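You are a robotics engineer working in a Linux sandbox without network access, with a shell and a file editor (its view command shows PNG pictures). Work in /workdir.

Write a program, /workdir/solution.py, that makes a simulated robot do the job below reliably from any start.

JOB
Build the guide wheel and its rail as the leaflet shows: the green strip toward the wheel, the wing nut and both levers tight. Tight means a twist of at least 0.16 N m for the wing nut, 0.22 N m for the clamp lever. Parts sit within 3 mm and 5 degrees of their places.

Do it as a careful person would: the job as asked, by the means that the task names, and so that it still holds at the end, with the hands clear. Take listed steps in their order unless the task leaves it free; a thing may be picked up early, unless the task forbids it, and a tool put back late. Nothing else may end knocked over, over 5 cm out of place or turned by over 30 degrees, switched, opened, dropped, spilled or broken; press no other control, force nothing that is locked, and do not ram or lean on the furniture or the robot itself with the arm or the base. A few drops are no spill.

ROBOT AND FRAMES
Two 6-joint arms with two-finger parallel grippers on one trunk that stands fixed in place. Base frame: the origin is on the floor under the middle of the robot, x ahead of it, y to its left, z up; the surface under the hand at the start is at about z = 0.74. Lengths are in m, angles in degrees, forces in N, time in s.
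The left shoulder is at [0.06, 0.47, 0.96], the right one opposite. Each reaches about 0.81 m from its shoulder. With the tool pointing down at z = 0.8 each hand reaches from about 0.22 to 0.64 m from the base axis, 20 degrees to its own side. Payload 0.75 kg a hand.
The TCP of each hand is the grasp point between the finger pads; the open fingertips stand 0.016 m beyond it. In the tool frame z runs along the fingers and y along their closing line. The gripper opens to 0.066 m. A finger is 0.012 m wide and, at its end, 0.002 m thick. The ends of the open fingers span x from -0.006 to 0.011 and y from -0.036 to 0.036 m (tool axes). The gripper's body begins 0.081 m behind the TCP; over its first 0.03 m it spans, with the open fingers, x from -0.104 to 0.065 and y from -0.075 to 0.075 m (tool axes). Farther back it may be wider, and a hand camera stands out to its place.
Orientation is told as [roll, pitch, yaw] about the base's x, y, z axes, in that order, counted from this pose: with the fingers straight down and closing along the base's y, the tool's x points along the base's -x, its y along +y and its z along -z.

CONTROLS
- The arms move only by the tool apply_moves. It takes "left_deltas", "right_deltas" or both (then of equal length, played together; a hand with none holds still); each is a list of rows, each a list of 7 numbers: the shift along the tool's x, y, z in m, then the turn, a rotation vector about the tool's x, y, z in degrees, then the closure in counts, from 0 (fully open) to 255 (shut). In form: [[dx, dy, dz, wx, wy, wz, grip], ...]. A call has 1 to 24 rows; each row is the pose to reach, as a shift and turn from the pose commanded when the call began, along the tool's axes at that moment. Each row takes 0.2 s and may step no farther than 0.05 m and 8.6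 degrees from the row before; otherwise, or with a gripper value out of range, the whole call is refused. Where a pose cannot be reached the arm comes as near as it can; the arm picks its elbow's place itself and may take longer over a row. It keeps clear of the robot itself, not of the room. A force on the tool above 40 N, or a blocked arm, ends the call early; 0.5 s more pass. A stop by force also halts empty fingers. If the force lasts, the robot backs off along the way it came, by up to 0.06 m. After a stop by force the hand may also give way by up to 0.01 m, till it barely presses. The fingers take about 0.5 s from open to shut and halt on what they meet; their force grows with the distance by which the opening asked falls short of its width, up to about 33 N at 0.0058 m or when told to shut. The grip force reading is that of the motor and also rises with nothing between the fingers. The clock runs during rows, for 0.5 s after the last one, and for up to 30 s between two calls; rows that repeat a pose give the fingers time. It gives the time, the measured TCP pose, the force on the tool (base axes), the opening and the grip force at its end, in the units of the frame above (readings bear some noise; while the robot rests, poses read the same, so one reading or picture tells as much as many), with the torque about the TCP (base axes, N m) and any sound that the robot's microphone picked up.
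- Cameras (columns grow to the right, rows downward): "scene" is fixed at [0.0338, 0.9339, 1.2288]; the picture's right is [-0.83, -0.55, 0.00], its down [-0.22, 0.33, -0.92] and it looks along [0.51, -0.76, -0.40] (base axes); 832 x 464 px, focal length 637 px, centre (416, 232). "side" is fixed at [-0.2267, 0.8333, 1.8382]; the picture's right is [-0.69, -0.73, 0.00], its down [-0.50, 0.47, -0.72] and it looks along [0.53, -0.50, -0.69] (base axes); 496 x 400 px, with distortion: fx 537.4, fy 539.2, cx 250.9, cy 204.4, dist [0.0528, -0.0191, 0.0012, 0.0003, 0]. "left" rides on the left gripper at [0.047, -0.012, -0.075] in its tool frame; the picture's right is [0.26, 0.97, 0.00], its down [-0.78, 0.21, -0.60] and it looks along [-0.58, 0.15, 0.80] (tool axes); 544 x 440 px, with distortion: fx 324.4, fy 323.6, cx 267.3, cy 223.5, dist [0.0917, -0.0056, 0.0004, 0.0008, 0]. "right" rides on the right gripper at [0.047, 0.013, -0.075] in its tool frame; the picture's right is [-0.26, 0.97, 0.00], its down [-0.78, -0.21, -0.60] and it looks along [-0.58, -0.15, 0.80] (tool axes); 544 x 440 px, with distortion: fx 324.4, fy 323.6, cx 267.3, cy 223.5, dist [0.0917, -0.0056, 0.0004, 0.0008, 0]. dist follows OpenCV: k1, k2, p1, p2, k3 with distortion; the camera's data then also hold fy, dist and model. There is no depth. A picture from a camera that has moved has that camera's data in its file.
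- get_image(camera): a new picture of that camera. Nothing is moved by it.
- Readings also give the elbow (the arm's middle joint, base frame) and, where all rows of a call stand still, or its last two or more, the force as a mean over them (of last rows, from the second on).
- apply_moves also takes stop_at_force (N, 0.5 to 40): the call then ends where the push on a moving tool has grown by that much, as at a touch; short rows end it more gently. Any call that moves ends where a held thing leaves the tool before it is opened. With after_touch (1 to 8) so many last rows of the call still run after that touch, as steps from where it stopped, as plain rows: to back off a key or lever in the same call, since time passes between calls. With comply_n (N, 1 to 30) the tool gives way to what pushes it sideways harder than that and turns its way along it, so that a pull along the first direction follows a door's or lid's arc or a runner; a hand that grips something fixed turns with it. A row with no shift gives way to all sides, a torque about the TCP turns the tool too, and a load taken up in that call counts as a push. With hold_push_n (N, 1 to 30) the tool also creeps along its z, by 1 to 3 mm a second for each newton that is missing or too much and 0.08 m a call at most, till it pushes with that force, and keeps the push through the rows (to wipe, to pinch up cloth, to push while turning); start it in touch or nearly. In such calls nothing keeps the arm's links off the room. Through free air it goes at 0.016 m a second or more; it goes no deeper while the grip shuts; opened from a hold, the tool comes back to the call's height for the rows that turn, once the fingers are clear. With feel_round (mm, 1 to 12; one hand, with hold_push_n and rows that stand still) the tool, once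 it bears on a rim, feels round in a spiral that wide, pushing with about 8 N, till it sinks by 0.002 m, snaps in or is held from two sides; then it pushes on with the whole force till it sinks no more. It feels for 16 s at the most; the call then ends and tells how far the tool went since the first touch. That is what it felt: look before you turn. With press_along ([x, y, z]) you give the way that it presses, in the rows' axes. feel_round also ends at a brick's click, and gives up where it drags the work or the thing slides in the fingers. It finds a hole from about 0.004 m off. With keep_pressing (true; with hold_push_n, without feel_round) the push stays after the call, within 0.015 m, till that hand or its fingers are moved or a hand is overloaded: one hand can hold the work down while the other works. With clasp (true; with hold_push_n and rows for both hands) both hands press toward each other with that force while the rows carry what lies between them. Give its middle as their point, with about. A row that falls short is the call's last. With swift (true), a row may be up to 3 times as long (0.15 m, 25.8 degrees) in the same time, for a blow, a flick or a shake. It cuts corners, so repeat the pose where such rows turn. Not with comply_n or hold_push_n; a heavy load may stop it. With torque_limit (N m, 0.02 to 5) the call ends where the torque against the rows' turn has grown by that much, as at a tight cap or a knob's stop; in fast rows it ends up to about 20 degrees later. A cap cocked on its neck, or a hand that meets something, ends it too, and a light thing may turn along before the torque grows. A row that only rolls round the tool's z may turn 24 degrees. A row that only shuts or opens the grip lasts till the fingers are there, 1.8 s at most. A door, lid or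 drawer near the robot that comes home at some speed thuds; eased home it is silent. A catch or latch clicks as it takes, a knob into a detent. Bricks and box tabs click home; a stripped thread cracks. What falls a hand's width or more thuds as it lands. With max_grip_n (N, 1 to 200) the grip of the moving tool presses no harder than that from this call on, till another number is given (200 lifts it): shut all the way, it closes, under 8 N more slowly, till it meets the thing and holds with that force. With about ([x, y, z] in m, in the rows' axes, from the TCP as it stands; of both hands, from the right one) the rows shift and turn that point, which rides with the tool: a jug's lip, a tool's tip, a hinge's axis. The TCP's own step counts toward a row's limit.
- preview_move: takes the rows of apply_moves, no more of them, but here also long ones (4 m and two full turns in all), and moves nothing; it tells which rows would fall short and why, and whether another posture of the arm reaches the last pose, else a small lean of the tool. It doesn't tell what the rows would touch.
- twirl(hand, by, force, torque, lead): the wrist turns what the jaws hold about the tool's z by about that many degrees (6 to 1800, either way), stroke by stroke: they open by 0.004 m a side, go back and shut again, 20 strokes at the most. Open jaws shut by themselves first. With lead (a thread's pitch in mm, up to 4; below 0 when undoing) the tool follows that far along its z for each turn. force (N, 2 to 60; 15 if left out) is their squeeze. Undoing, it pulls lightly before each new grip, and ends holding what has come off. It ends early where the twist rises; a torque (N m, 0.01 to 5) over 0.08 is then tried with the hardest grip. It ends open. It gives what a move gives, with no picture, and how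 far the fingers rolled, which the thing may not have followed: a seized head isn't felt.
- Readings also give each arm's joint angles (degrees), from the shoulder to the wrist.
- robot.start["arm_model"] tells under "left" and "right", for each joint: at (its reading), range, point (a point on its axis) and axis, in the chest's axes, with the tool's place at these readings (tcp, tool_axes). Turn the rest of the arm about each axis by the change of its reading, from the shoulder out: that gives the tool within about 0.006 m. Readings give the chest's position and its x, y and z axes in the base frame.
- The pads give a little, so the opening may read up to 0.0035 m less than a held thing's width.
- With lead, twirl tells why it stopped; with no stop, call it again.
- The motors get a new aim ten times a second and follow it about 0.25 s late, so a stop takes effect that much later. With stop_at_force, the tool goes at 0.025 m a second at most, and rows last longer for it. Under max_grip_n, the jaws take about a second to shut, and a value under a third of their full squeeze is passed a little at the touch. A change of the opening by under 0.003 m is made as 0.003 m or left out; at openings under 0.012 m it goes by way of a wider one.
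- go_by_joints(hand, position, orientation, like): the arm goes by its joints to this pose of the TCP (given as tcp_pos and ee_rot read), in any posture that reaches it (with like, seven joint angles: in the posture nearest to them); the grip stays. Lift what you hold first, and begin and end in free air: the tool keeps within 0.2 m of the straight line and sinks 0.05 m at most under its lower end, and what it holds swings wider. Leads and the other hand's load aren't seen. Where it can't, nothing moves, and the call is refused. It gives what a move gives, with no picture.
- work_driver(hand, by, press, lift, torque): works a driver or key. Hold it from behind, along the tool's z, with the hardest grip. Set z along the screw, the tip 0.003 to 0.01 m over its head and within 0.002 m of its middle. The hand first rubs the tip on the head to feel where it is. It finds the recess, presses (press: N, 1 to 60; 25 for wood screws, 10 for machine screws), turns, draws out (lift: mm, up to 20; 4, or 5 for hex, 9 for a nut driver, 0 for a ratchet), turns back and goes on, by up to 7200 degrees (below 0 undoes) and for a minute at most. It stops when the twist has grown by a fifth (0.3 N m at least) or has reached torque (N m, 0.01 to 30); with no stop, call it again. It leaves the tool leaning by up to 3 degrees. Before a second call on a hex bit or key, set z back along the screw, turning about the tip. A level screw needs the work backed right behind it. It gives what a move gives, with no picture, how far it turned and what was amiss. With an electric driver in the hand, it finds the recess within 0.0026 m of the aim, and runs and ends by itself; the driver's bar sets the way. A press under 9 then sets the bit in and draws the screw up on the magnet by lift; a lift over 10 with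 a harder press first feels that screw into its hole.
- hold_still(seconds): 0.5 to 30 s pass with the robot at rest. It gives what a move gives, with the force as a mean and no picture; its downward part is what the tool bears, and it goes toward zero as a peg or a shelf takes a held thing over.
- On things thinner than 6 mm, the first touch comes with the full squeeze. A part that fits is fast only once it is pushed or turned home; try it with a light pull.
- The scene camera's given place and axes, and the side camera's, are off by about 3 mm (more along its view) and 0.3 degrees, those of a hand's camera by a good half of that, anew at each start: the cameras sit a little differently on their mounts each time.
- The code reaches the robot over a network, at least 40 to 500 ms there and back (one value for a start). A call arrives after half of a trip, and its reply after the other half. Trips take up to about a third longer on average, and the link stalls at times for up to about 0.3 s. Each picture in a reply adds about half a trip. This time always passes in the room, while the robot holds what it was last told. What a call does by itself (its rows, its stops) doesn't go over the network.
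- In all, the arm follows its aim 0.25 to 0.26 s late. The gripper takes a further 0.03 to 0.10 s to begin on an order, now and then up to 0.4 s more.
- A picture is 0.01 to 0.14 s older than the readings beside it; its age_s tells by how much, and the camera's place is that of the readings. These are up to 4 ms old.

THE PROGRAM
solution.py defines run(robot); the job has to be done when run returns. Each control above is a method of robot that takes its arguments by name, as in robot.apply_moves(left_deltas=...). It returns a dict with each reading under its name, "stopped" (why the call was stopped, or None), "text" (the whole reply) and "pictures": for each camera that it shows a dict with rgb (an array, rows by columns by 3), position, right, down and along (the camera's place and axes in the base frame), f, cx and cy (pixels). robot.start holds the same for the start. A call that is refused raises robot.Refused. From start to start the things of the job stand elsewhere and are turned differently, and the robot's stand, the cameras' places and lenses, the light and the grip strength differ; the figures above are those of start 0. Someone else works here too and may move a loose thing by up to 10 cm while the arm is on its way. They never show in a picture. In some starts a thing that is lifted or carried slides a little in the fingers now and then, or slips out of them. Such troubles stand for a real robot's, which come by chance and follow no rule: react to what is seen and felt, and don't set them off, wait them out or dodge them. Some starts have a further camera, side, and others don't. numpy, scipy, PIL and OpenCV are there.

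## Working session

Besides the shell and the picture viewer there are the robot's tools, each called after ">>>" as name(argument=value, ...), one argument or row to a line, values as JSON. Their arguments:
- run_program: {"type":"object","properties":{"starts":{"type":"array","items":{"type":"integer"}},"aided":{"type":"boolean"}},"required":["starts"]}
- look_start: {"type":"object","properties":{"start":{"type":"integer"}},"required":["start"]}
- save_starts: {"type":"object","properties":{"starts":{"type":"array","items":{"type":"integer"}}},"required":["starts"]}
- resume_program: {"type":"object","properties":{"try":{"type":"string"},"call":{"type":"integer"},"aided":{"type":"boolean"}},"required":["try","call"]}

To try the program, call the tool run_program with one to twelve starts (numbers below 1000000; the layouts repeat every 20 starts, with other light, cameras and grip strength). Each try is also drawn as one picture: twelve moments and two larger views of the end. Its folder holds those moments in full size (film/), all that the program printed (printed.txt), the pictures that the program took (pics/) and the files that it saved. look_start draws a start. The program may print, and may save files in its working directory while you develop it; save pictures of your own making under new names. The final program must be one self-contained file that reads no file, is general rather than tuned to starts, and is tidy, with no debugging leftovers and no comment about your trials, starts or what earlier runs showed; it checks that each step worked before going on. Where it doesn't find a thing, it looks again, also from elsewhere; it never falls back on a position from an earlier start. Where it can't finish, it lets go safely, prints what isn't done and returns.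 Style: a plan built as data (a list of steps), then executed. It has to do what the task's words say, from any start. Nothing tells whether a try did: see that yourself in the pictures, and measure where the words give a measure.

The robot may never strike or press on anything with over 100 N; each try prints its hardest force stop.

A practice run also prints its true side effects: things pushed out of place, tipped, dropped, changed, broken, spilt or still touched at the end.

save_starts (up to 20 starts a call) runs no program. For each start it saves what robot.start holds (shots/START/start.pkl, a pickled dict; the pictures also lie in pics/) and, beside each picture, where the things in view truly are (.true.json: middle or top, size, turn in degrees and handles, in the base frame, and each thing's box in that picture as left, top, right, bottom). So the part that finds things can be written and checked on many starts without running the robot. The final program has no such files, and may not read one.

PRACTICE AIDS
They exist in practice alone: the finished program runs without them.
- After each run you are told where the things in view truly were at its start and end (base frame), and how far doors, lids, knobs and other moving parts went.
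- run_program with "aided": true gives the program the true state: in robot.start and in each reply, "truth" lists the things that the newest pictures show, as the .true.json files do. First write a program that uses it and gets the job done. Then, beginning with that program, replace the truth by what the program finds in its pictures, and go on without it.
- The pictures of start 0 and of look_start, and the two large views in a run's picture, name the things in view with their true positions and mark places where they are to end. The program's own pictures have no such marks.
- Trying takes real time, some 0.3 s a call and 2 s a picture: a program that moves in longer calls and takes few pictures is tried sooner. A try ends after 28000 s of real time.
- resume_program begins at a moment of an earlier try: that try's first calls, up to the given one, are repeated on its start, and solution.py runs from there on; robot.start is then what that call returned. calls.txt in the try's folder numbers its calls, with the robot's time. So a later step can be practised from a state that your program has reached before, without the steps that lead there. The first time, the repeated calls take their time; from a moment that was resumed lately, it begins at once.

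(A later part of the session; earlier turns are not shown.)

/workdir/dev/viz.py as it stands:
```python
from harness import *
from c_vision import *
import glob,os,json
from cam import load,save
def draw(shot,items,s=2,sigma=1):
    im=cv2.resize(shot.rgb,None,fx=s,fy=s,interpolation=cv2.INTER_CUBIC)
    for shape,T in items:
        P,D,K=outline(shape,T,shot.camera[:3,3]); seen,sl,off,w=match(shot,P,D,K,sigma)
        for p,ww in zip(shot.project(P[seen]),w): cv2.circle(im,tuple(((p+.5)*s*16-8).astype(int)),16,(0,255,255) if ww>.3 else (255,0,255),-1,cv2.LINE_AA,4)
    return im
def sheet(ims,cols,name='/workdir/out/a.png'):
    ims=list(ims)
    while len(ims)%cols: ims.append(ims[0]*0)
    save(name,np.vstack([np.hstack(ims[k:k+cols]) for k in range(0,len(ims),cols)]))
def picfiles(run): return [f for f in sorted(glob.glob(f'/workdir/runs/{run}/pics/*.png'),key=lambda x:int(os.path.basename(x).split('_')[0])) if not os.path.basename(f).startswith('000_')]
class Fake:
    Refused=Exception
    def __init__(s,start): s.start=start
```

```bash
cd /workdir && cat solution.py; ls runs | tail -5; cat dev/pt.py; cat dev/stub.py; cat dev/build.py
```

```text
import sys; sys.path.insert(0,'/workdir/dev')
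from xr import *
def run(robot): job(robot,troubles=7)
047_start52
047_start53
047_start56
047_start58
047_start59
"offline walk through the plan with true poses"
from xr import *
from viz import Fake
from cam import start
LYING=pose([0,0,0.0175],RESTS["lever"][0])
def world(i):
    st=start(i); c=Dry.__new__(Dry); c.rig=Rig(Fake(st)); c.arms=c.rig.arms; c.in_work=None; sh=Shot(st['pictures']['scene']); ax=pickle.load(open('/workdir/dev/axles.pkl','rb'))[i]
    ax=np.round((ax-[.03,.04])/.05)*.05+[.03,.04]
    try: L=pickle.load(open(f'/tmp/leaf{i}.pkl','rb'))
    except OSError: L=leaflet_guess(sh,plate_guess(sh)[1])[1]; pickle.dump(L,open(f'/tmp/leaf{i}.pkl','wb'))
    c.room=room=Room(pose([*ax,BENCH]),L); room.missing=[]; c.o=[]
    for k,ts in truth(i).items():
        for t in ts:
            if k=='leaflet': continue
            T=pose([*t['centre'][:2],BENCH],rz(t['yaw']*DEG))
            if k=='lever' and t['centre'][2]>.755: T=T@pose([-.023,.0215,0.001])@LYING@pose(R=rz(9*DEG))
            elif k=='lever': T=T@pose([-.023,.0215,0])@LYING
            if k=='rail': T=T@pose([0,.0043,0],rz(np.pi))
            room.things.append(Thing(k,T))
    return c
class Dry(Fitter):
    def note_plan(s,p,c,m): s.o.append('%s %.1f'%(p.kind[:3],c))
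    def take(s,thing,move): move.arm.thing=thing; move.arm.grasp=move.grasp; s.o.append(move.arm.side[0]+'%d'%np.degrees(np.arccos(-(thing.pose@move.grasp.hold)[2,2])))
    def way(s,arm,start,goal):
        arm.aim=arm.joints_for(start); arm.q=arm.aim.copy(); arm.opening=arm.grasp.width; arm.held=inv(arm.grasp.hold); arm.load=WEIGHTS.get(arm.thing.kind,0)
        arm.glide=lambda w: s.o.append('^%.0f/%.0f'%(((w@arm.held)[:,2,3].max()-BENCH)*1e3,postures(arm.shoulder,w)[:,2].min()/DEG)); s.travel=lambda a,g: s.o.append('JOINTS'); s.carry(arm,goal); arm.load=0
    def lay(s,arm,goal): s.way(arm,raised(arm.thing.pose,LIFT)@arm.grasp.hold,raised(goal,LIFT)@arm.grasp.hold); arm.thing.pose=goal; s.o.append('%s>(%.0f,%.0f)'%(arm.thing.kind[:3],*put(inv(s.room.plate),arm.thing.middle)[:2]*100))
    def do(s,step):
        a=step.action.__name__
        if a in('thread','start_thread'):
            p=step.places[0]; arm=s.fetch(p); t=arm.thing; g=Planner(s.room,s.arms,t).fitting(arm,p,arm.grasp)[1]; s.way(arm,raised(t.pose,LIFT)@arm.grasp.hold,raised(g,POSTS[p.post][2]-p.seat+HOVER)@arm.grasp.hold); t.pose=pose(s.room.over(p.post,p.seat)); t.place=p
            if t.kind=='lever':
                cr=[s.best_crank(s.arms[p.post],t,k*CRANK_STEP) for k in range(18)]; s.o.append('crank r%.0f d%.0f'%(min(c.radius for c in cr)*1e3,min(c.depth for c in cr)*1e3))
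        elif a=='clear_way': s.clear_way(*step.places)
        elif a=='fit_rail':
            r,=s.room.loose('rail'); g,goal=s.ready_rail(r); s.o.append('roll %.0f'%(tilt_of(goal)/DEG)); r.pose=s.room.seated(RAIL); r.place=step.places[0]
        else: return
        s.o.append('|')
if __name__=='__main__':
  for i in map(int,sys.argv[1:]):
    c=world(i); t0=time.time()
    try:
        for step in PLAN: c.do(step)
    except Trouble as e: c.o.append('!!!! %s'%e)
    print(i,*c.o,'%.0fs'%(time.time()-t0),flush=True)
import sys; sys.path.insert(0,'/workdir/dev')
from xr import *
def run(robot): job(robot,troubles=7)
"concatenate src into a self-contained file; report unused names"
import glob,re,ast,sys,collections
out=sys.argv[1] if len(sys.argv)>1 else '/workdir/solution.py'
parts=[]
for f in sorted(glob.glob('/workdir/src/?_*.py')):
    t=''.join(l for l in open(f) if not l.rstrip().endswith('# DEV'))
    parts.append(t.strip('\n'))
text='\n\n\n'.join(parts)+'\n'
open(out,'w').write(text)
tree=ast.parse(text); used=collections.Counter()
for n in ast.walk(tree):
    if isinstance(n,ast.Name) and isinstance(n.ctx,ast.Load): used[n.id]+=1
    if isinstance(n,ast.Attribute) and isinstance(n.ctx,ast.Load): used[n.attr]+=1
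for n in ast.walk(tree):
    if isinstance(n,(ast.FunctionDef,ast.ClassDef)) and not used[n.name] and not n.name.startswith('__') and n.name!='run': print('unused def',n.name)
    if isinstance(n,ast.Attribute) and isinstance(n.ctx,ast.Store) and not used[n.attr]: print('unused attr',n.attr,n.lineno)
    if isinstance(n,ast.FunctionDef):
        loads={m.id for m in ast.walk(n) if isinstance(m,ast.Name) and isinstance(m.ctx,ast.Load)}
        for m in ast.walk(n):
            if isinstance(m,ast.Name) and isinstance(m.ctx,ast.Store) and m.id not in loads and m.id!='_': print('unused local',n.name,m.id)
        for a in n.args.args:
            if a.arg not in loads and a.arg!='self': print('unused arg',n.name,a.arg)
for n in tree.body:
    if isinstance(n,ast.Assign):
        for m in ast.walk(n):
            if isinstance(m,ast.Name) and isinstance(m.ctx,ast.Store) and not used[m.id]: print('unused const',m.id)
print(out,len(text.split('\n')),'lines; longest',max(map(len,text.split('\n'))))
```

```bash
cd /workdir && cat src/a_base.py src/b_arm.py
```

```text
"""Builds the guide wheel and its rail with two arms, guided by the hand cameras."""
import contextlib
import functools
import itertools
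from collections import namedtuple

import cv2
import numpy as np

MM = 1e-3
DEG = np.pi / 180
UP = np.array([0.0, 0.0, 1.0])
HANDS = ("left", "right")


class Trouble(Exception):
    """A step did not work out."""


class Halt(Trouble):
    """A move was stopped."""


# ---------------------------------------------------------------- poses

def rx(a):
    c, s = np.cos(a), np.sin(a)
    return np.array([[1, 0, 0], [0, c, -s], [0, s, c]])


def ry(a):
    c, s = np.cos(a), np.sin(a)
    return np.array([[c, 0, s], [0, 1, 0], [-s, 0, c]])


def rz(a):
    c, s = np.cos(a), np.sin(a)
    return np.array([[c, -s, 0], [s, c, 0], [0, 0, 1]])


def rot(vector):
    return cv2.Rodrigues(np.array(vector, float))[0]


def rotvec(R):
    v = np.array([R[2, 1] - R[1, 2], R[0, 2] - R[2, 0], R[1, 0] - R[0, 1]]) / 2
    sine, cosine = np.linalg.norm(v), (np.trace(R) - 1) / 2
    if cosine < -0.9:
        return cv2.Rodrigues(np.ascontiguousarray(R))[0].ravel()
    return v * np.arctan2(sine, cosine) / max(sine, 1e-12)


def pose(p=(0, 0, 0), R=np.eye(3)):
    T = np.eye(4)
    T[:3, :3], T[:3, 3] = R, p
    return T


def inv(T):
    return pose(-T[:3, :3].T @ T[:3, 3], T[:3, :3].T)


def put(T, points):
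    return np.asarray(points, float) @ T[:3, :3].T + T[:3, 3]


def moved(T, shift):
    T = np.array(T)
    T[..., :3, 3] += shift
    return T


def raised(T, height):
    return moved(T, UP * height)


def backed(T, distance):
    return T @ pose([0, 0, -distance])


def twisted(T, twist):
    """T turned about its own origin by twist[:3] and shifted by twist[3:], in base axes."""
    return pose(T[:3, 3] + twist[3:], rot(twist[:3]) @ T[:3, :3])


def twist_to(A, B):
    return np.r_[rotvec(B[:3, :3] @ A[:3, :3].T), B[:3, 3] - A[:3, 3]]


def swept(start, twist, count):
    return np.array([twisted(start, twist * (i + 1) / count) for i in range(count)])


def steps_for(twist, step, turn=6 * DEG):
    return int(max(np.linalg.norm(twist[3:]) / step, np.linalg.norm(twist[:3]) / turn)) + 1


def between(start, goal, step, count=None):
    """Poses on the straight way from start to goal: so many, or else in steps no longer than the given one."""
    twist = twist_to(start, goal)
    return swept(start, twist, count or steps_for(twist, step))


def through(corners, step):
    """Poses on the straight ways from each corner to the next."""
    return np.array([T for a, b in itertools.pairwise(corners) for T in between(a, b, step)])


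def nearest(poses, T):
    """Which of the poses is most like T."""
    return int(np.argmin([np.linalg.norm(twist_to(other, T) * [0.1, 0.1, 0.1, 1, 1, 1]) for other in poses]))


def carried(lever):
    """Maps a twist about one point to the same twist about the point that lies lever from it."""
    M = np.eye(6)
    M[3:, :3] = np.cross(np.eye(3), lever).T
    return M


def unit(v):
    v = np.asarray(v, float)
    return v / (np.sqrt(v ** 2 @ np.ones(v.shape[-1]))[..., None] + 1e-12)


def wrap(angle, period=2 * np.pi):
    return (angle + period / 2) % period - period / 2


def yaw_of(T):
    return np.arctan2(T[1, 0], T[0, 0])


def tilt_of(T):
    return np.arccos(np.clip(T[2, 2], -1, 1))


def spread(turn, shift):
    """Covariance of a twist from standard deviations in degrees and millimetres."""
    return np.diag(np.r_[np.ones(3) * turn * DEG, np.ones(3) * shift * MM] ** 2)


# ---------------------------------------------------------------- arm geometry

TOOL_DOWN = np.diag([-1.0, 1.0, -1.0])
FLANGE = np.array([[0, 0, 1.0], [0, 1, 0], [-1, 0, 0]])
UPPER_ARM, FOREARM, HAND = np.array([0.05955, 0, 0.3]), 0.3, 0.1997
REACH = 0.602
JOINT_LOW = np.array([-172, -101, -80, -172, 4, -172]) * DEG
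JOINT_HIGH = np.array([172, 69.8, 85, 172, 123, 172]) * DEG
JAW = 0.066
CAMERA_MOUNT = {"left": pose([0.04715, -0.01246, -0.0753], rot([-0.5447, -0.4193, 1.2642])),
                "right": pose([0.04715, 0.01246, -0.0753], rot([-0.4488, -0.5830, 1.7603]))}


def chain(shoulder, q):
    """Tool pose, joint axes and points on them."""
    R1 = rz(q[0])
    R2 = R1 @ ry(q[1])
    R3 = R2 @ ry(q[2])
    R5 = R3 @ rx(q[3]) @ ry(q[4])
    elbow = shoulder + R2 @ UPPER_ARM
    wrist = elbow + FOREARM * R3[:, 0]
    axes = np.array([UP, R1[:, 1], R1[:, 1], R3[:, 0], R5[:, 1], R5[:, 0]])
    points = np.array([shoulder, shoulder, elbow, wrist, wrist, wrist])
    return pose(wrist + HAND * R5[:, 0], R5 @ rx(q[5]) @ FLANGE), axes, points


def jacobian(axes, points, at):
    return np.vstack([axes.T, np.cross(axes, at - points).T])


def postures(shoulder, T, reach=REACH):
    """Joint angles, elbow up and wrist bent forward, for one tool pose or many; not a number if out of reach."""
    x, y, z = np.moveaxis(T[..., :3, 3] - HAND * T[..., :3, 2] - shoulder, -1, 0)
    out, upper = np.hypot(x, y), np.linalg.norm(UPPER_ARM)
    span = np.hypot(out, z)
    span = np.where((span > 0.12) & (span < reach), span, np.nan)
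    rise = np.arctan2(z, out) + np.arccos((upper ** 2 + span ** 2 - FOREARM ** 2) / (2 * upper * span))
    q0, q1 = np.arctan2(y, x), np.pi / 2 - rise - np.arctan2(UPPER_ARM[0], UPPER_ARM[2])
    dip = np.arctan2(upper * np.sin(rise) - z, out - upper * np.cos(rise))
    along = np.stack([np.cos(q0) * np.cos(dip), np.sin(q0) * np.cos(dip), -np.sin(dip)], -1)
    across = np.stack([-np.sin(q0), np.cos(q0), 0 * q0], -1)
    M = np.stack([along, across, np.cross(along, across)], -2) @ T[..., :3, :3] @ FLANGE.T
    q3, q4 = np.arctan2(M[..., 1, 0], -M[..., 2, 0]), np.arccos(np.clip(M[..., 0, 0], -1, 1))
    return np.stack([q0, q1, dip - q1, q3, q4, np.arctan2(M[..., 0, 1], M[..., 0, 2])], -1)


def weight_arms(axes, points, T):
    """Lever arms that the weights of upper arm, forearm and hand have about each joint."""
    down = np.cross(axes, UP)
    return np.c_[(down @ (points[2] - points[1])) * [1, 1, 0, 0, 0, 0],
                 (down @ (points[3] - points[2])) * [1, 1, 1, 0, 0, 0],
                 down @ (T[:3, 3] - points[3])]


def euler(R):
    M = R @ TOOL_DOWN
    return np.array([np.arctan2(M[2, 1], M[2, 2]), -np.arcsin(np.clip(M[2, 0], -1, 1)), np.arctan2(M[1, 0], M[0, 0])])


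def leaning(azimuth, lean):
    """Tool axes with the fingers closing level and pointing lean away from straight down, toward azimuth."""
    return rz(azimuth) @ ry(-lean) @ TOOL_DOWN
from a_base import *  # DEV


# ---------------------------------------------------------------- moving the arms

# Joint servos: degrees of sag per metre of lever arm, at rest, per N m of load, and their friction band.
SAG = np.array([[0, 0, 0], [-2.6, -2.3, -1.35], [0, -2.0, -0.45], [0, 0, -3.0], [0, 0, -1.05], [0, 0, 0]]) * DEG
SAG_AT_REST = np.array([0, 0.15, 0.12, 0, 0, 0]) * DEG
SOFTNESS = np.array([0.22, 0.35, 0.3, 1.4, 0.8, 1.0]) * DEG
BAND = np.array([0.1, 0.08, 0.3, 0.15, 0.22, 0.15]) * DEG
BAND_UNDER_LOAD = np.array([0, 1.27, 0.3, 0, 0, 0]) * DEG
STRETCHED, STRETCHED_PER_LOAD, INCH = -28 * DEG, 2.5 * DEG, 2.5 * DEG
RISING, SINKING = -1, 1
PACE = np.array([2.2, 2.2, 3, 6, 5, 6]) * DEG
# What is unknown about an arm: joint zeros, flex under its own weight, and how its camera sits.
UNKNOWN = np.r_[[3 * DEG] * 6, [0.6 * DEG] * 4, [0.2 * DEG] * 3, [1.7 * MM] * 3]


def stairs(a, b):
    """Legs from joint readings a to b in which shoulder and elbow never go opposite ways."""
    top = np.r_[a[0], np.minimum(a, b)[1:3], a[3:]]
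    if (a - top).max() < 0.3 * DEG:
        return [(b, SINKING)]
    return [(b, RISING)] if (b - top)[1:3].max() < 0.3 * DEG else [(top, RISING), (b, SINKING)]


class Arm:
    """One arm: its readings, its calibration, and commands that allow for sag and friction."""

    def __init__(self, rig, side):
        self.rig, self.side = rig, side
        self.sign = 1 if side == "left" else -1
        start = rig.robot.start
        self.shoulder = np.add(start["chest position"], start["arm_model"][side]["point"][1])
        self.errors = np.zeros(len(UNKNOWN))
        self.way = np.zeros(6)
        self.trim = np.zeros(3)
        self.load = 0.0
        self.closure = 0
        self.grasp = self.thing = self.held = None
        self.read(start)
        self.aim = self.q.copy()
        self.command = chain(self.shoulder, self.q)[0]

    def read(self, reply):
        """Takes the readings in; the joint angles are refined with the finer pose readings."""
        side, flip = self.side, -self.sign
        a = np.radians(reply[side + "_joint angles"])
        coarse = np.array([flip * a[0], a[1], a[3] - np.pi / 2, flip * a[4], a[5], flip * a[6]])
        roll, pitch, yaw = np.radians(reply[side + "_ee_rot"])
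        told = pose(reply[side + "_tcp_pos"], rz(yaw) @ ry(pitch) @ rx(roll) @ TOOL_DOWN)
        T, axes, points = chain(self.shoulder, coarse)
        weight = np.r_[[1 / 8e-4] * 3, [1e4] * 6, [1 / 6e-4] * 6]
        elbow = jacobian(axes, points, points[2])[3:] * [1, 1, 0, 0, 0, 0]
        A = np.vstack([jacobian(axes, points, T[:3, 3]), elbow, np.eye(6)])
        b = np.r_[twist_to(T, told), reply[side + "_elbow"] - points[2], np.zeros(6)]
        self.q = coarse + np.linalg.lstsq(A * weight[:, None], b * weight, rcond=None)[0]
        self.opening = reply[side + "_grip_width"]
        self.force, self.torque = np.array(reply[side + "_force"]), np.array(reply[side + "_torque"])

    def error_terms(self, q):
        """Maps the first ten unknowns to joint errors."""
        T, axes, points = chain(self.shoulder, q)
        arms = weight_arms(axes, points, T).sum(1)
        return np.c_[np.eye(6), np.diag(arms)[:, 1:5]]

    def true_joints(self, q):
        return q + self.error_terms(q) @ self.errors[:10]

    def tool_at(self, q):
        return chain(self.shoulder, self.true_joints(q))[0]

    @property
    def tool(self):
        return self.tool_at(self.q)

    @property
    def holding(self):
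        return self.thing is not None and self.opening > 0.4 * self.grasp.width

    @property
    def mount(self):
        return twisted(CAMERA_MOUNT[self.side], self.errors[10:])

    def camera_at(self, q):
        """Camera pose at joint readings q, and how it changes with the unknowns."""
        T, axes, points = chain(self.shoulder, self.true_joints(q))
        camera = T @ self.mount
        by_joints = jacobian(axes, points, camera[:3, 3])
        return camera, np.c_[by_joints @ self.error_terms(q), np.kron(np.eye(2), T[:3, :3])], by_joints

    def joints_for(self, T):
        q = postures(self.shoulder, T, REACH + 3 * MM)
        if np.isfinite(q).all():
            q = q - self.error_terms(q) @ self.errors[:10]
            if np.maximum(q - JOINT_HIGH, JOINT_LOW - q).max() < 1.5 * DEG:
                return np.minimum(q, JOINT_HIGH)
        raise Trouble(f"the {self.side} arm cannot reach a pose")

    def lead(self, q, way):
        """The pose to command so that joints that travel the given way come to rest at q."""
        T, axes, points = chain(self.shoulder, q)
        arms = weight_arms(axes, points, T)
        borne = self.load * jacobian(axes, points, T[:3, 3])[5]
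        band = BAND + BAND_UNDER_LOAD * np.abs(arms.sum(1))
        return q + (SAG * arms).sum(1) + SAG_AT_REST + SOFTNESS * borne + band * way

    @property
    def stretched(self):
        """The elbow angle beyond which the friction of the joints may read as a force that stops the arm."""
        return STRETCHED + STRETCHED_PER_LOAD * self.load

    def misled(self, halt):
        return "force on the tool" in str(halt) and self.q[2] < self.stretched

    def order(self, q, way):
        """Sends joints that travel the given way to readings q, and tells why they were stopped, if they were."""
        self.way, self.trim = way, np.zeros(3)
        c = self.lead(q, way)
        T, flip = chain(self.shoulder, c)[0], -self.sign
        like = np.degrees([flip * c[0], c[1], 0, c[2] + np.pi / 2, flip * c[3], c[4], flip * c[5]])
        stopped = self.rig.call("go_by_joints", hand=self.side, position=T[:3, 3].tolist(),
                                orientation=np.degrees(euler(T[:3, :3])).tolist(), like=like.tolist())["stopped"]
        self.aim, self.command = (self.q.copy(), chain(self.shoulder, self.q)[0]) if stopped else (q.copy(), T)
        return stopped

    def relax(self):
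        """Stays where the arm has got to, pressing on nothing."""
        self.order(self.q, np.zeros(6))

    def leg(self, q, sense=None):
        way = np.sign(q - self.q)
        way[1:3] = sense or way[1:3]
        if stopped := self.order(q, way):
            self.relax()
            raise Halt(stopped)

    def climb(self, goal):
        """Goes by the joints; where the arm is stretched by stairs, on which the friction of two joints cancels."""
        start = self.aim
        share = (self.stretched - start[2]) / (goal[2] - start[2] + 1e-9)
        corners = [start, start + share * (goal - start), goal] if 0.1 < share < 0.9 else [start, goal]
        for a, b in itertools.pairwise(corners):
            for q, sense in stairs(a, b) if a[2] + b[2] < 2 * self.stretched else [(b, None)]:
                if sense and (self.way[1:3] != sense).any():
                    self.leg(self.aim, sense)
                self.leg(q, sense)

    def inch(self, goal):
        for q in np.linspace(self.aim, goal, int(np.abs(goal - self.aim)[1:3].max() / INCH) + 2)[1:]:
            self.climb(q)

    def go(self, goal):
        """Goes to joint readings through free air."""
        try:
            self.climb(goal)
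        except Halt as halt:
            if not self.misled(halt):
                raise
            self.inch(goal)

    def line(self, goal, step=20 * MM, count=None):
        """Poses on the straight way from the last aim to goal."""
        return between(self.tool_at(self.aim), goal, step, count)

    def commands(self, poses):
        """What to command for the tool to pass through poses."""
        path = [self.joints_for(T) for T in poses]
        out, last = [], self.q if len(path) == 1 else self.aim
        for q in path:
            travel = q - last
            self.way = np.where(np.abs(travel) > 0.02 * DEG, np.sign(travel), self.way)
            out.append(moved(chain(self.shoulder, self.lead(q, self.way))[0], self.trim))
            last = q
        self.aim = path[-1].copy()
        return out

    def rows(self, commands):
        base, self.command = inv(self.command), commands[-1]
        steps = [base @ T for T in commands]
        return [[*T[:3, 3].tolist(), *np.degrees(rotvec(T[:3, :3])).tolist(), self.closure] for T in steps]

    def play(self, poses):
        self.rig.play({self: poses})

    def slide(self, goal, step=20 * MM):
        self.play(self.line(goal, step))

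    def glide(self, poses):
        """Passes along closely spaced poses, with all joints at a gentle pace."""
        effort = np.cumsum(np.linalg.norm(np.diff(postures(self.shoulder, poses), axis=0) / PACE, axis=1))
        self.play([poses[0], *poses[1:][np.diff(np.floor(effort), prepend=0) > 0], poses[-1]])

    def roll(self, angle, step=22 * DEG):
        """Turns the last joint alone."""
        self.aim[5] += angle
        count = int(abs(angle) / step) + 1
        self.rig.move({self: [self.command @ pose(R=rz(angle * (i + 1) / count)) for i in range(count)]})

    def push(self, point, direction):
        """The force with which a point of the tool presses along a direction, judged by how far it trails its aim."""
        T, axes, points = chain(self.shoulder, self.q)
        levers = direction @ jacobian(axes, points, put(T, point))[3:]
        return levers @ (self.aim - self.q) / (levers ** 2 @ SOFTNESS)

    def allow_for(self, goal, point):
        """Allows from now on for what a point of the tool has missed its goal by."""
        self.trim = self.trim + 0.7 * np.clip(put(goal, point) - put(self.tool, point), -5 * MM, 5 * MM)

    def creep(self, goal, point, step=4 * MM):
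        self.slide(goal, step)
        self.allow_for(goal, point)

    def settle(self, goal, point, tolerance):
        for _ in range(6):
            self.creep(goal, point)
            if np.linalg.norm(put(goal, point) - put(self.tool, point)) < tolerance:
                return True
        return False

    def feel_round(self):
        """Presses down lightly and seeks the hole under a held part."""
        self.rig.call("apply_moves", **{self.side + "_deltas": self.rows([self.command] * 3)}, hold_push_n=3,
                      feel_round=4, press_along=(-self.command[2, :3]).tolist())
        self.relax()

    def jaws(self, opening):
        self.closure = int(round(255 * np.clip(1 - opening / JAW, 0, 1)))
        self.rig.move({self: [self.command] * 3})


class Rig:
    """The robot's controls, with both arms kept up to date."""

    def __init__(self, robot):
        self.robot = robot
        self.arms = {side: Arm(self, side) for side in HANDS}

    def call(self, control, **arguments):
        try:
            reply = getattr(self.robot, control)(**arguments)
        except self.robot.Refused as refusal:
            raise Trouble(f"{control} was refused: {refusal}") from None
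        if "left_tcp_pos" in reply:
            for arm in self.arms.values():
                arm.read(reply)
        return reply

    def move(self, commands):
        """Commands one or both tools to a few poses each; if they are stopped, they stay where they have got to."""
        rows = {arm.side + "_deltas": arm.rows(commands[arm]) for arm in commands}
        if stopped := self.call("apply_moves", **rows)["stopped"]:
            for arm in commands:
                arm.relax()
            raise Halt(stopped)

    def send(self, paths):
        """Takes the tools of one or both arms through equally many poses, in rows as short as they have to be."""
        legs = {arm: list(itertools.pairwise([arm.command, *arm.commands(path)])) for arm, path in paths.items()}
        counts = np.max([[steps_for(twist_to(a, b), 48 * MM, 8.4 * DEG) for a, b in legs[arm]] for arm in legs], 0)
        commands = {arm: [T for (a, b), count in zip(legs[arm], counts) for T in between(a, b, 0, count)] for arm in legs}
        for first in range(0, counts.sum(), 24):
            self.move({arm: commands[arm][first:first + 24] for arm in commands})

    def play(self, paths):
        """Like send, but inches past a stop that friction may have caused."""
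        try:
            self.send(paths)
        except Halt as halt:
            if not (misled := [arm for arm in paths if arm.misled(halt)]):
                raise
            path = paths[misled[0]]
            done = min(nearest(path, misled[0].tool) + 2, len(path))
            for arm in paths:
                arm.inch(arm.joints_for(paths[arm][done - 1]))
            if done < len(path):
                self.play({arm: paths[arm][done:] for arm in paths})
```

```bash
cd /workdir && cat src/c_vision.py src/d_calibration.py src/e_parts.py
```

```text
from b_arm import *  # DEV


# ---------------------------------------------------------------- pictures and edge models

# Points of one finger in tool axes, y counted from its inner face: tip corners, inner edge, outer edge.
FINGER = np.array([[8.8, 0, 15.9], [-1.0, -0.2, 15.6], [-24.3, 6.2, -50], [8.8, 1.5, 15.9], [17.8, 22.4, -30]]) * MM
KNUCKLE = np.array([[19, 60, -60], [-28, 60, -60], [-28, 7, -60], [25, 28, -42]]) * MM
# Colour keys of edges. The last two tell a part from its surroundings only, not from itself.
RED, DARK, ANY, SCARLET, BLUE = (1, 0, 0), (-0.4, -0.4, -0.4), (0, 0, 0), (0.8, -0.8, 0), (0, -1.1, 0.85)


class Shot:
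    """A picture with its camera's pose and lens, and the pixels that the fingers hide."""

    def __init__(self, picture, camera=None):
        self.rgb = np.ascontiguousarray(picture["rgb"])
        self.image = cv2.GaussianBlur(self.rgb.astype(np.float32), (0, 0), 0.7)
        self.hidden = np.zeros(self.rgb.shape[:2], np.uint8)
        self.focal = np.array([picture["f"], picture.get("fy", picture["f"])], float)
        self.centre = np.array([picture["cx"], picture["cy"]], float)
        self.lens = np.array(picture.get("dist", np.zeros(5)), float)
        if camera is None:
            u, _, v = np.linalg.svd(np.array([picture["right"], picture["down"], picture["along"]], float).T)
            camera = pose(picture["position"], u @ v)
        self.camera = camera

    def project(self, points):
        """Pixels of points; those behind the camera or far aside land outside the picture."""
        local = put(inv(self.camera), points)
        xy = local[..., :2] / np.maximum(local[..., 2:], 1e-4)
        xy /= np.maximum(np.linalg.norm(xy, axis=-1, keepdims=True) / 2.5, 1)
        x, y, r = xy[..., 0], xy[..., 1], (xy ** 2).sum(-1)
        k1, k2, p1, p2, k3 = self.lens
        bent = np.stack([2 * p1 * x * y + p2 * (r + 2 * x * x), p1 * (r + 2 * y * y) + 2 * p2 * x * y], -1)
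        return (xy * (1 + r * (k1 + r * (k2 + r * k3)))[..., None] + bent) * self.focal + self.centre

    def hide_fingers(self, tool, opening):
        for side in (1, -1):
            corners = (np.vstack([FINGER, KNUCKLE]) + [0, opening / 2, 0]) * [1, side, 1]
            steps = np.linspace(0, 1, 12)[:, None, None, None]
            pixels = self.project(put(tool, corners * steps + corners[:, None] * (1 - steps)))
            cv2.fillConvexPoly(self.hidden, cv2.convexHull(pixels.reshape(-1, 2).round().astype(np.int32)), 1)
        self.hidden = cv2.dilate(self.hidden, np.ones((7, 7), np.uint8))

    def colours(self, pixels):
        """Colours at a two-dimensional array of pixels, and which of them are in view."""
        u, v = pixels[..., 0].astype(np.float32), pixels[..., 1].astype(np.float32)
        return (cv2.remap(self.image, u, v, cv2.INTER_LINEAR, borderMode=cv2.BORDER_REPLICATE),
                cv2.remap(self.hidden, u, v, cv2.INTER_NEAREST, borderValue=1) == 0)

    def edges_near(self, pixels, normals, keys, sigma):
        """Offsets along the normals to the places where the key colours fall off, and how clear they are."""
        span = np.ceil(3 * sigma.max()) + 2
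        steps = np.arange(-span, span + 0.1, 0.5)
        lines = pixels[:, None] + steps[:, None] * normals[:, None]
        aside = 1.5 * normals[:, None, ::-1] * [1, -1]
        colour, seen = self.colours(lines)
        colour = (colour + self.colours(lines + aside)[0] + self.colours(lines - aside)[0]) / 3
        light = np.clip(colour.mean(1).max(1) / 130, 0.5, 1)[:, None, None]
        change, steps = (colour[:, :-2] - colour[:, 2:]) / light, steps[2:-2]
        fall = np.where(keys.any(1)[:, None], np.einsum("nlc,nc->nl", change, keys), np.linalg.norm(change, axis=-1) - 1)
        before, here, after = fall[:, :-2], fall[:, 1:-1], fall[:, 2:]
        peak = (here >= before) & (here > after) & (here > 1.5) & seen[:, 1:-3] & seen[:, 3:-1]
        merit = peak * here * np.exp(-0.5 * (steps / (1.5 * sigma[:, None])) ** 2)
        best = np.arange(len(pixels)), merit.argmax(1)
        a, b, c = before[best], here[best], after[best]
        offset = steps[best[1]] + 0.25 * (a - c) / np.minimum(a - 2 * b + c, -1e-6)
        found = merit[best] > 0
        return np.where(found, offset, 0), found * np.minimum(b / 8, 1)


def circle(radius, corners=72):
    a = np.arange(corners) * 2 * np.pi / corners
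    return radius * np.c_[np.cos(a), np.sin(a)]


def rectangle(x0, x1, y0, y1):
    return np.array([[x0, y0], [x1, y0], [x1, y1], [x0, y1]], float)


class Prism:
    """A convex outline (mm, anticlockwise) drawn out along z, perhaps with bevelled rims and a bore.

    lines maps the names of the edges worth matching to colour weights that make the prism the brighter side, or to ANY.
    """

    def __init__(self, corners, low, high, lines=None, bore=0, bevel=0, crease=90, at=np.eye(4)):
        self.corners = np.array(corners, float) * MM
        self.low, self.high, self.bore, self.bevel = low * MM, high * MM, bore * MM, bevel * MM
        self.keys = {name: key for names, key in (lines or {}).items() for name in names.split()}
        self.crease, self.at, self.into = crease * DEG, at, inv(at)
        sides = np.roll(self.corners, -1, 0) - self.corners
        self.outward = unit(sides)[:, ::-1] * [1, -1]
        self.ends = np.r_[0, np.cumsum(np.linalg.norm(sides, axis=1))]
        self.hull = put(at, [[x, y, z] for x, y in self.corners for z in (self.low, self.high)])
        self.centre = self.hull.mean(0)
        self.radius = np.linalg.norm(self.hull - self.centre, axis=1).max()
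        self.normals = np.vstack([np.c_[self.outward, np.zeros(len(sides))], UP, -UP])
        self.offsets = np.r_[(self.outward * self.corners).sum(1), self.high, -self.low]

    def distance(self, points):
        """How far points lie outside the prism; below zero inside it."""
        points = put(self.into, points)
        aside = (self.outward @ points[:, :2].T - self.offsets[:-2, None]).max(0)
        if self.bore:
            aside = np.maximum(aside, self.bore - np.hypot(points[:, 0], points[:, 1]))
        beyond = np.maximum(points[:, 2] - self.high, self.low - points[:, 2])
        return np.hypot(np.maximum(aside, 0), np.maximum(beyond, 0)) + np.minimum(np.maximum(aside, beyond), 0)

    def skin(self, spacing):
        """Points on the upper and lower outline."""
        base = self.contour(spacing)[0]
        return put(self.at, np.vstack([np.c_[base, np.full(len(base), z)] for z in (self.low, self.high)]))

    def hides(self, points, eye):
        """Which points are hidden from the eye by this prism."""
        hidden = np.zeros(len(points), bool)
        middle = self.centre - eye
        near = middle @ middle - np.maximum(unit(points - eye) @ middle, 0) ** 2 < self.radius ** 2
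        if near.any():
            points, eye = put(self.into, points[near]), put(self.into, eye)
            rays = eye - points
            rate = self.normals @ rays.T + 1e-12
            reach = (self.offsets[:, None] - 0.2 * MM - self.normals @ points.T) / rate
            enter, leave = np.where(rate < 0, reach, 0).max(0), np.where(rate > 0, reach, 1).min(0)
            radii = [np.hypot(*(points + t[:, None] * rays).T[:2]) for t in (enter, leave)]
            hidden[near] = (enter < leave) & (np.maximum(*radii) > self.bore)
        return hidden

    def contour(self, spacing):
        """Evenly spaced points round the outline, and the outward normals there."""
        count = max(int(self.ends[-1] / spacing), 24)
        way = (np.arange(count) + 0.5) * self.ends[-1] / count
        closed = np.vstack([self.corners, self.corners[:1]])
        points = np.stack([np.interp(way, self.ends, column) for column in closed.T], 1)
        return points, self.outward[np.searchsorted(self.ends, way) - 1]

    def edges(self, eye, spacing):
        """Rows of point, direction (with the prism on its left) and colour key, for the edges that face the eye."""
        eye = put(self.into, eye)
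        contours = [(*self.contour(spacing), ("rim", "crease", "foot"))]
        if "bore" in self.keys and max(eye[2] - self.high, self.low - eye[2]) > 0.2 * np.hypot(*eye[:2]):
            ring = circle(1, max(int(2 * np.pi * self.bore / spacing), 20))
            contours.append((self.bore * ring, -ring, ("bore", "bore", "")))
        found = []
        for (base, outward, names), (cap, up) in itertools.product(contours, ((self.high, 1), (self.low, -1))):
            facing, above = ((eye[:2] - base) * outward).sum(1), up * (eye[2] - cap)
            view, along = np.arctan2(facing, above), up * outward @ [[0, 1, 0], [-1, 0, 0]]
            kinds = ((view + np.pi / 2, (above > 0) & (facing < 0), along),
                     (0 * view + self.crease, (above > 0) & (facing > 0), along),
                     (view - np.pi / 2, (above < 0) & (facing > 0), -along))
            for name, (slope, shown, directions) in zip(names, kinds):
                if name in self.keys and shown.any():
                    inward, down = self.bevel * (1 - np.sin(slope)), self.bevel * (1 - np.cos(slope))
                    points = np.column_stack([base - inward[:, None] * outward, cap - up * down])
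                    found.append((name, points[shown], directions[shown]))
        if "sides" in self.keys:
            front = 1 * (((eye[:2] - self.corners) * self.outward).sum(1) > 0)
            count = max(int((self.high - self.low) / spacing), 3)
            heights = np.linspace(self.low + self.bevel, self.high - self.bevel, 2 * count + 1)[1::2]
            changes = np.roll(front, 1) - front
            for i in np.flatnonzero(changes):
                found.append(("sides", [*self.corners[i], 0] + np.outer(heights, UP), np.tile(changes[i] * UP, (count, 1))))
        return np.vstack([np.zeros((0, 9))] + [
            np.hstack([put(self.at, points), directions @ self.at[:3, :3].T, np.full(points.shape, self.keys[name])])
            for name, points, directions in found])


def outline(shape, T, eye, others=()):
    """Edge points, directions and key colours of a shape at pose T, without what it or other things hide."""
    local = put(inv(T), eye)
    found = []
    for prism in shape:
        rows = prism.edges(local, 0.015 * np.linalg.norm(local))
        blends = (rows[:, None, 6:] == (SCARLET, BLUE)).all(2).any(1, keepdims=True)
        ends, shown = rows[:, :3] + 0.05 * blends * unit(rows[:, :3] - local), np.ones(len(rows), bool)
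        for other in shape:
            if other is not prism:
                shown &= ~other.hides(ends, local)
        found.append(rows[shown])
    rows = np.vstack(found)
    points, shown = put(T, rows[:, :3]), np.ones(len(rows), bool)
    for other_shape, place in others:
        into = inv(place)
        their_points, their_eye = put(into, points), put(into, eye)
        for prism in other_shape:
            shown &= ~prism.hides(their_points, their_eye)
    return points[shown], rows[shown, 3:6] @ T[:3, :3].T, rows[shown, 6:]


def match(shot, points, directions, keys, sigma):
    """For the model points in view: which they are, pixels per metre across the edge, offsets and weights."""
    pixels = shot.project(points)
    seen = np.flatnonzero(shot.colours(pixels[None])[1][0]) if len(points) else []
    if len(seen) == 0:
        return np.zeros(0, int), np.zeros((0, 3)), np.zeros(0), np.zeros(0)
    pixels = pixels[seen]
    slopes = (shot.project(points[seen, None] + 1e-5 * np.eye(3)) - pixels[:, None]) / 1e-5
    normals = unit(np.einsum("nk,nkp->np", directions[seen], slopes))[:, ::-1] * [-1, 1]
    offset, clear = shot.edges_near(pixels, normals, keys[seen], np.full(len(seen), float(sigma)))
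    return seen, np.einsum("np,nkp->nk", normals, slopes), offset, clear / (1 + (offset / sigma) ** 2) ** 2


class Fit:
    """The pose of a shape that matches a picture best, given a guess and its covariance."""

    def __init__(self, shot, shape, guess, covariance, search, others=(), start=None):
        self.pose, prior = guess if start is None else start, np.linalg.inv(covariance)
        for sigma in np.r_[np.geomspace(max(search, 1), 1, 2 + int(2.5 * np.log(max(search, 1)))), 0.8]:
            points, directions, keys = outline(shape, self.pose, shot.camera[:3, 3], others)
            seen, slopes, offset, weight = match(shot, points, directions, keys, sigma)
            J = np.c_[np.cross(points[seen] - self.pose[:3, 3], slopes), slopes]
            weighted = J.T * weight / max(sigma, 1) ** 2
            self.information = weighted @ J
            self.covariance = np.linalg.inv(self.information + prior)
            step = self.covariance @ (weighted @ offset + prior @ twist_to(self.pose, guess))
            self.pose = twisted(self.pose, step)
        self.count, self.support = len(seen), weight.sum()
        self.score = self.support / max(self.count, 12)
from c_vision import *  # DEV


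# ---------------------------------------------------------------- calibration on the base plate

BENCH = 0.74
# The middle of the area that both arms reach.
WORK_AREA = np.array([0.42, 0, BENCH])
# The plate's frame stands on the bench under the axle, with x toward the studs.
PLATE = [Prism(rectangle(-34.5, 134.3, -149.4, 149.4), 0, 10, {"rim crease": RED}, bevel=1.5)]


class FingerEdges:
    """The edges of both open fingers, in the tool's frame."""

    def edges(self, eye, spacing):
        found = []
        for side in (1, -1):
            a, b, inner, c, outer = (FINGER + [0, JAW / 2, 0]) * [1, side, 1]
            for start, end, count in ((a, b, 6), (b, inner, 20), ((c + outer) / 2, c, 12)):
                points = start + np.outer((np.arange(count) + 0.5) / count, end - start)
                found.append(np.c_[points, np.tile([*side * unit(end - start), *DARK], (count, 1))])
        return np.vstack(found)


# Bounds on red over green, blue over green and green, each taken relative to the bench.
COLOURS = {"orange": [(2.05, 0, 0), (9, 0.75, 9)], "red": [(2.05, 0.8, 0), (99, 1.5, 9)],
           "bronze": [(1.15, 0, 0), (2.05, 0.78, 9)], "blue": [(0, 1.17, 0), (1.6, 9, 9)],
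           "green": [(0, 0, 0), (0.93, 0.9, 9)], "pale": [(1.2, 0.82, 0.95), (1.7, 1.14, 9)],
           "grey": [(1.14, 0.82, 0), (1.7, 1.14, 9)], "black": [(1.14, 0.82, 0), (1.7, 1.14, 0.85)]}
BENCH_COLOUR = [(0.8, 0.85, 0), (1.13, 1.2, 9)]


def traits(colour, seen):
    """Red over green, blue over green and green, relative to the bench in the same picture."""
    red, green, blue = (samples := colour[seen][::16]).T
    bench = samples[(red < 0.9 * green) & (blue > 0.8 * green) & (blue < 1.3 * green)]
    red, green, blue = cv2.split(colour / np.median(bench, 0) + 1e-3) if len(bench) > 20 else np.zeros((3, *seen.shape)) + np.nan
    return cv2.merge([red / green, blue / green, green])


def within(values, bounds):
    return cv2.inRange(values, *np.array(bounds, float)) > 0


def pale_patch(shot, inside, around, near, radius):
    """Merit and rough pose of a pale rectangle with bench round it; both are given as x0, x1, y0, y1 in mm."""
    xs, ys = np.arange(0.1, 1.1, 0.004), np.arange(-0.6, 0.6, 0.004)
    grid = np.dstack([*np.meshgrid(xs, ys, indexing="ij"), np.full((len(xs), len(ys)), BENCH + 10 * MM)])
    colour, seen = shot.colours(shot.project(grid))
    values = traits(colour, seen)
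    pale = within(values, COLOURS["grey"]) & ~within(values, COLOURS["black"])
    evidence = ((1.0 * pale - within(values, BENCH_COLOUR)) * seen).astype(np.float32)
    cells = np.stack([*np.mgrid[-66:67, -66:67], np.zeros((133, 133))], -1) * 4
    best = (-np.inf, np.eye(4))
    for yaw in np.arange(-30, 31, 3) * DEG:
        x, y, _ = np.moveaxis(cells @ rz(yaw), -1, 0)
        core, whole = [(x > x0) & (x < x1) & (y > y0) & (y < y1) for x0, x1, y0, y1 in (inside, around)]
        weights = (core / core.sum() - (whole & ~core) / (whole & ~core).sum()) / 2
        merit = cv2.filter2D(evidence, -1, weights.astype(np.float32), borderType=cv2.BORDER_CONSTANT)
        merit *= np.hypot(xs[:, None] - near[0], ys - near[1]) < radius
        i, j = np.unravel_index(merit.argmax(), merit.shape)
        if merit[i, j] > best[0]:
            best = merit[i, j], pose([xs[i], ys[j], BENCH], rz(yaw))
    return best


def plate_guess(shot, near=WORK_AREA, radius=0.22):
    return pale_patch(shot, (-35, 135, -150, 150), (-59, 159, -174, 174), near, radius)


def leaflet_guess(shot, plate):
    """Merit and pose of the middle of the leaflet's lower edge."""
    return pale_patch(shot, (0, 20, -210, 210), (-24, 20, -250, 250), put(plate, [0.27, 0, 0]), 0.18)


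class Calibration:
    """Estimates the errors of both arms and the plate's pose together, from all sightings."""

    def __init__(self, arms, plate):
        self.arms, self.first_guess = arms, plate
        size = len(UNKNOWN)
        self.slots = {side: slice(i * size, (i + 1) * size) for i, side in enumerate(HANDS)}
        self.prior = np.r_[UNKNOWN, UNKNOWN, 10 * DEG, 0.05, 0.05, 0.01]
        self.values = np.zeros(len(self.prior))
        self.covariance = np.diag(self.prior ** 2)
        self.sightings = []

    @property
    def plate(self):
        return twisted(self.first_guess, np.r_[0, 0, self.values[-4:]])

    def view(self, arm, q):
        """The camera's pose, the thing that it is checked on, and how their mismatch varies with the unknowns."""
        J = np.zeros((6, len(self.values)))
        if q is None:
            J[:, self.slots[arm.side]][:, 10:] = carried(-arm.mount[:3, 3])
            return arm.mount, np.eye(4), J, spread(0.05, 0.15)
        camera, by_errors, by_joints = arm.camera_at(q)
        across = carried(self.plate[:3, 3] - camera[:3, 3])
        J[:, self.slots[arm.side]], J[2:, -4:] = across @ by_errors, -np.eye(4)
        scatter = by_joints @ by_joints.T * (0.03 * DEG) ** 2 + spread(0.03, 0.1)
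        return camera, self.plate, J, across @ scatter @ across.T

    def doubt(self, arm, q):
        """Covariance of the plate's pose as the camera would see it."""
        _, _, J, scatter = self.view(arm, q)
        return J @ self.covariance @ J.T + scatter

    def add(self, arm, q, camera, fit):
        """Takes in a sighting of the plate at joint readings q, or of the fingers if q is None."""
        noise = np.linalg.inv(fit.information + np.linalg.inv(spread(20, 100)))
        self.sightings.append((arm, q, inv(camera) @ fit.pose, noise))
        for turn in range(5):
            H, b = np.diag(self.prior ** -2), -self.values / self.prior ** 2
            for arm, q, relative, noise in self.sightings:
                camera, thing, J, scatter = self.view(arm, q)
                miss, weight = twist_to(thing, camera @ relative), np.linalg.inv(noise + scatter)
                if turn > 1:
                    weight /= 1 + miss @ weight @ miss / 20
                H, b = H + J.T @ weight @ J, b - J.T @ weight @ miss
            self.covariance = np.linalg.inv(H)
            self.values = self.values + self.covariance @ b
            for side, slot in self.slots.items():
                self.arms[side].errors = self.values[slot]

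    def check_fingers(self, arm, picture):
        shot = Shot(picture, arm.mount)
        fit = Fit(shot, [FingerEdges()], np.eye(4), self.doubt(arm, None), 12)
        if fit.score > 0.5:
            self.add(arm, None, shot.camera, fit)
        return fit

    def check_plate(self, arm, shot, others=()):
        doubt = self.doubt(arm, arm.q)
        fit = Fit(shot, PLATE, self.plate, doubt, np.clip(1500 * np.sqrt(np.trace(doubt[3:, 3:])), 3, 16), others)
        if fit.score < 0.7:
            again = Fit(shot, PLATE, self.plate, doubt, 12, others, plate_guess(shot, self.plate[:3, 3], 0.1)[1])
            fit = again if again.support > fit.support else fit
        if fit.score > 0.65 and fit.count > 40:
            self.add(arm, arm.q.copy(), shot.camera, fit)
        return fit
from d_calibration import *  # DEV


# ---------------------------------------------------------------- the parts

FACE, SILHOUETTE = "rim crease bore", "rim foot sides"
WING = [[10, 4.4], [23.6, 10.4], [23.6, 22.8], [21.1, 24.8], [4, 16.9]]
HOLE = 0.115

# Each frame stands in the middle of the part's underside, as it is fitted.
SHAPES = {
    "bush": [Prism(circle(15.85), 0, 14.2, {"crease bore": RED, "rim": (0.6, 0, -0.6), "foot sides": (0, 0, -1)}, 6.45, 1)],
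    "disc": [Prism(circle(79.8), 0, 3.5, {"rim crease": ANY}, 6.3, 0.5),
             Prism(circle(33.8), 3.5, 6, {"rim": ANY}, 6.3),
             Prism(circle(16), 6, 50, {"rim crease sides": ANY, "bore": RED}, 6.3, 1, 0)],
    "tyre": [Prism(circle(53.8), 0, 35.8, {SILHOUETTE: (0.7, 0, -0.7), "bore": RED}, 35.4, 3.6, 57)],
    "hub": [Prism(circle(35.2), 0, 20, {"foot sides": RED}, 16.4, 1),
            Prism(circle(44.2), 20, 24, {"rim crease": RED}, 16.4, 0.7),
            Prism(circle(25.9), 24, 37.2, {FACE: RED}, 16.4, 0.7)],
    "bearing": [Prism(circle(15.7), 0, 15.9, {FACE: RED}, 6.4, 0.8),
                Prism(circle(13.4), 16.1, 16.2, {FACE: (-1, 0, 0)}, 8.9)],
    "spacer": [Prism(circle(11.9), 0, 11.9, {"crease bore": (1.5, 0, 0), SILHOUETTE: (0, -0.6, -0.6)}, 6.3, 0.7)],
    "nut": [Prism(circle(12), 0, 15.4, {SILHOUETTE: SCARLET, "crease bore": RED}, 4.1, 0.7),
            *[Prism(WING, -3, 3, {SILHOUETTE: SCARLET}, 0, 1, at=pose(R=rz(a) @ rx(np.pi / 2))) for a in (0, np.pi)]],
    "sleeve": [Prism(circle(16.35), 0, 42, {"bore": RED, "rim crease foot sides": ANY}, 4.6, 0.8)],
    "rail": [Prism(rectangle(-149.8, 149.8, -13.2, 12.8), 0, 15.8, {"rim crease": RED}, 0, 0.7),
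             Prism([[-149.8, 12.8], [149.8, 12.8], [134.3, 21.8], [-134.3, 21.8]], 0, 15.4, {SILHOUETTE: (0, 0.8, -1)}),
             *[Prism(circle(5.6), 15.7, 15.8, {"bore": RED}, 4.6, at=pose([x, 0, 0])) for x in (HOLE, -HOLE)]],
    "lever": [Prism(circle(15.8), 0, 16, {SILHOUETTE: BLUE}, 4.2, 1),
              Prism(circle(14), 16, 42.9, {SILHOUETTE: BLUE}, 0, 4.5),
              Prism([[6, -9.1], [61.3, -5.6], [61.3, 5.6], [6, 9.1]], 34.1, 42.9, {SILHOUETTE: BLUE}, 0, 1.5)],
}
REVERSIBLE = ("bush", "bearing", "spacer", "sleeve")
UPRIGHT, ON_SIDE, UPSIDE_DOWN = np.eye(3), rx(90 * DEG), rx(180 * DEG)
# The ways in which the parts can lie, the usual one first.
RESTS = {kind: [UPRIGHT, ON_SIDE] if kind in REVERSIBLE else [UPRIGHT] for kind in SHAPES}
RESTS["nut"] += [UPSIDE_DOWN, *(ON_SIDE @ rz(roll * DEG) for roll in (0, 22, -22))]
RESTS["lever"] = [rx(95 * DEG) @ rz(-7 * DEG), rx(-95 * DEG) @ rz(7 * DEG), UPRIGHT, UPSIDE_DOWN]
```

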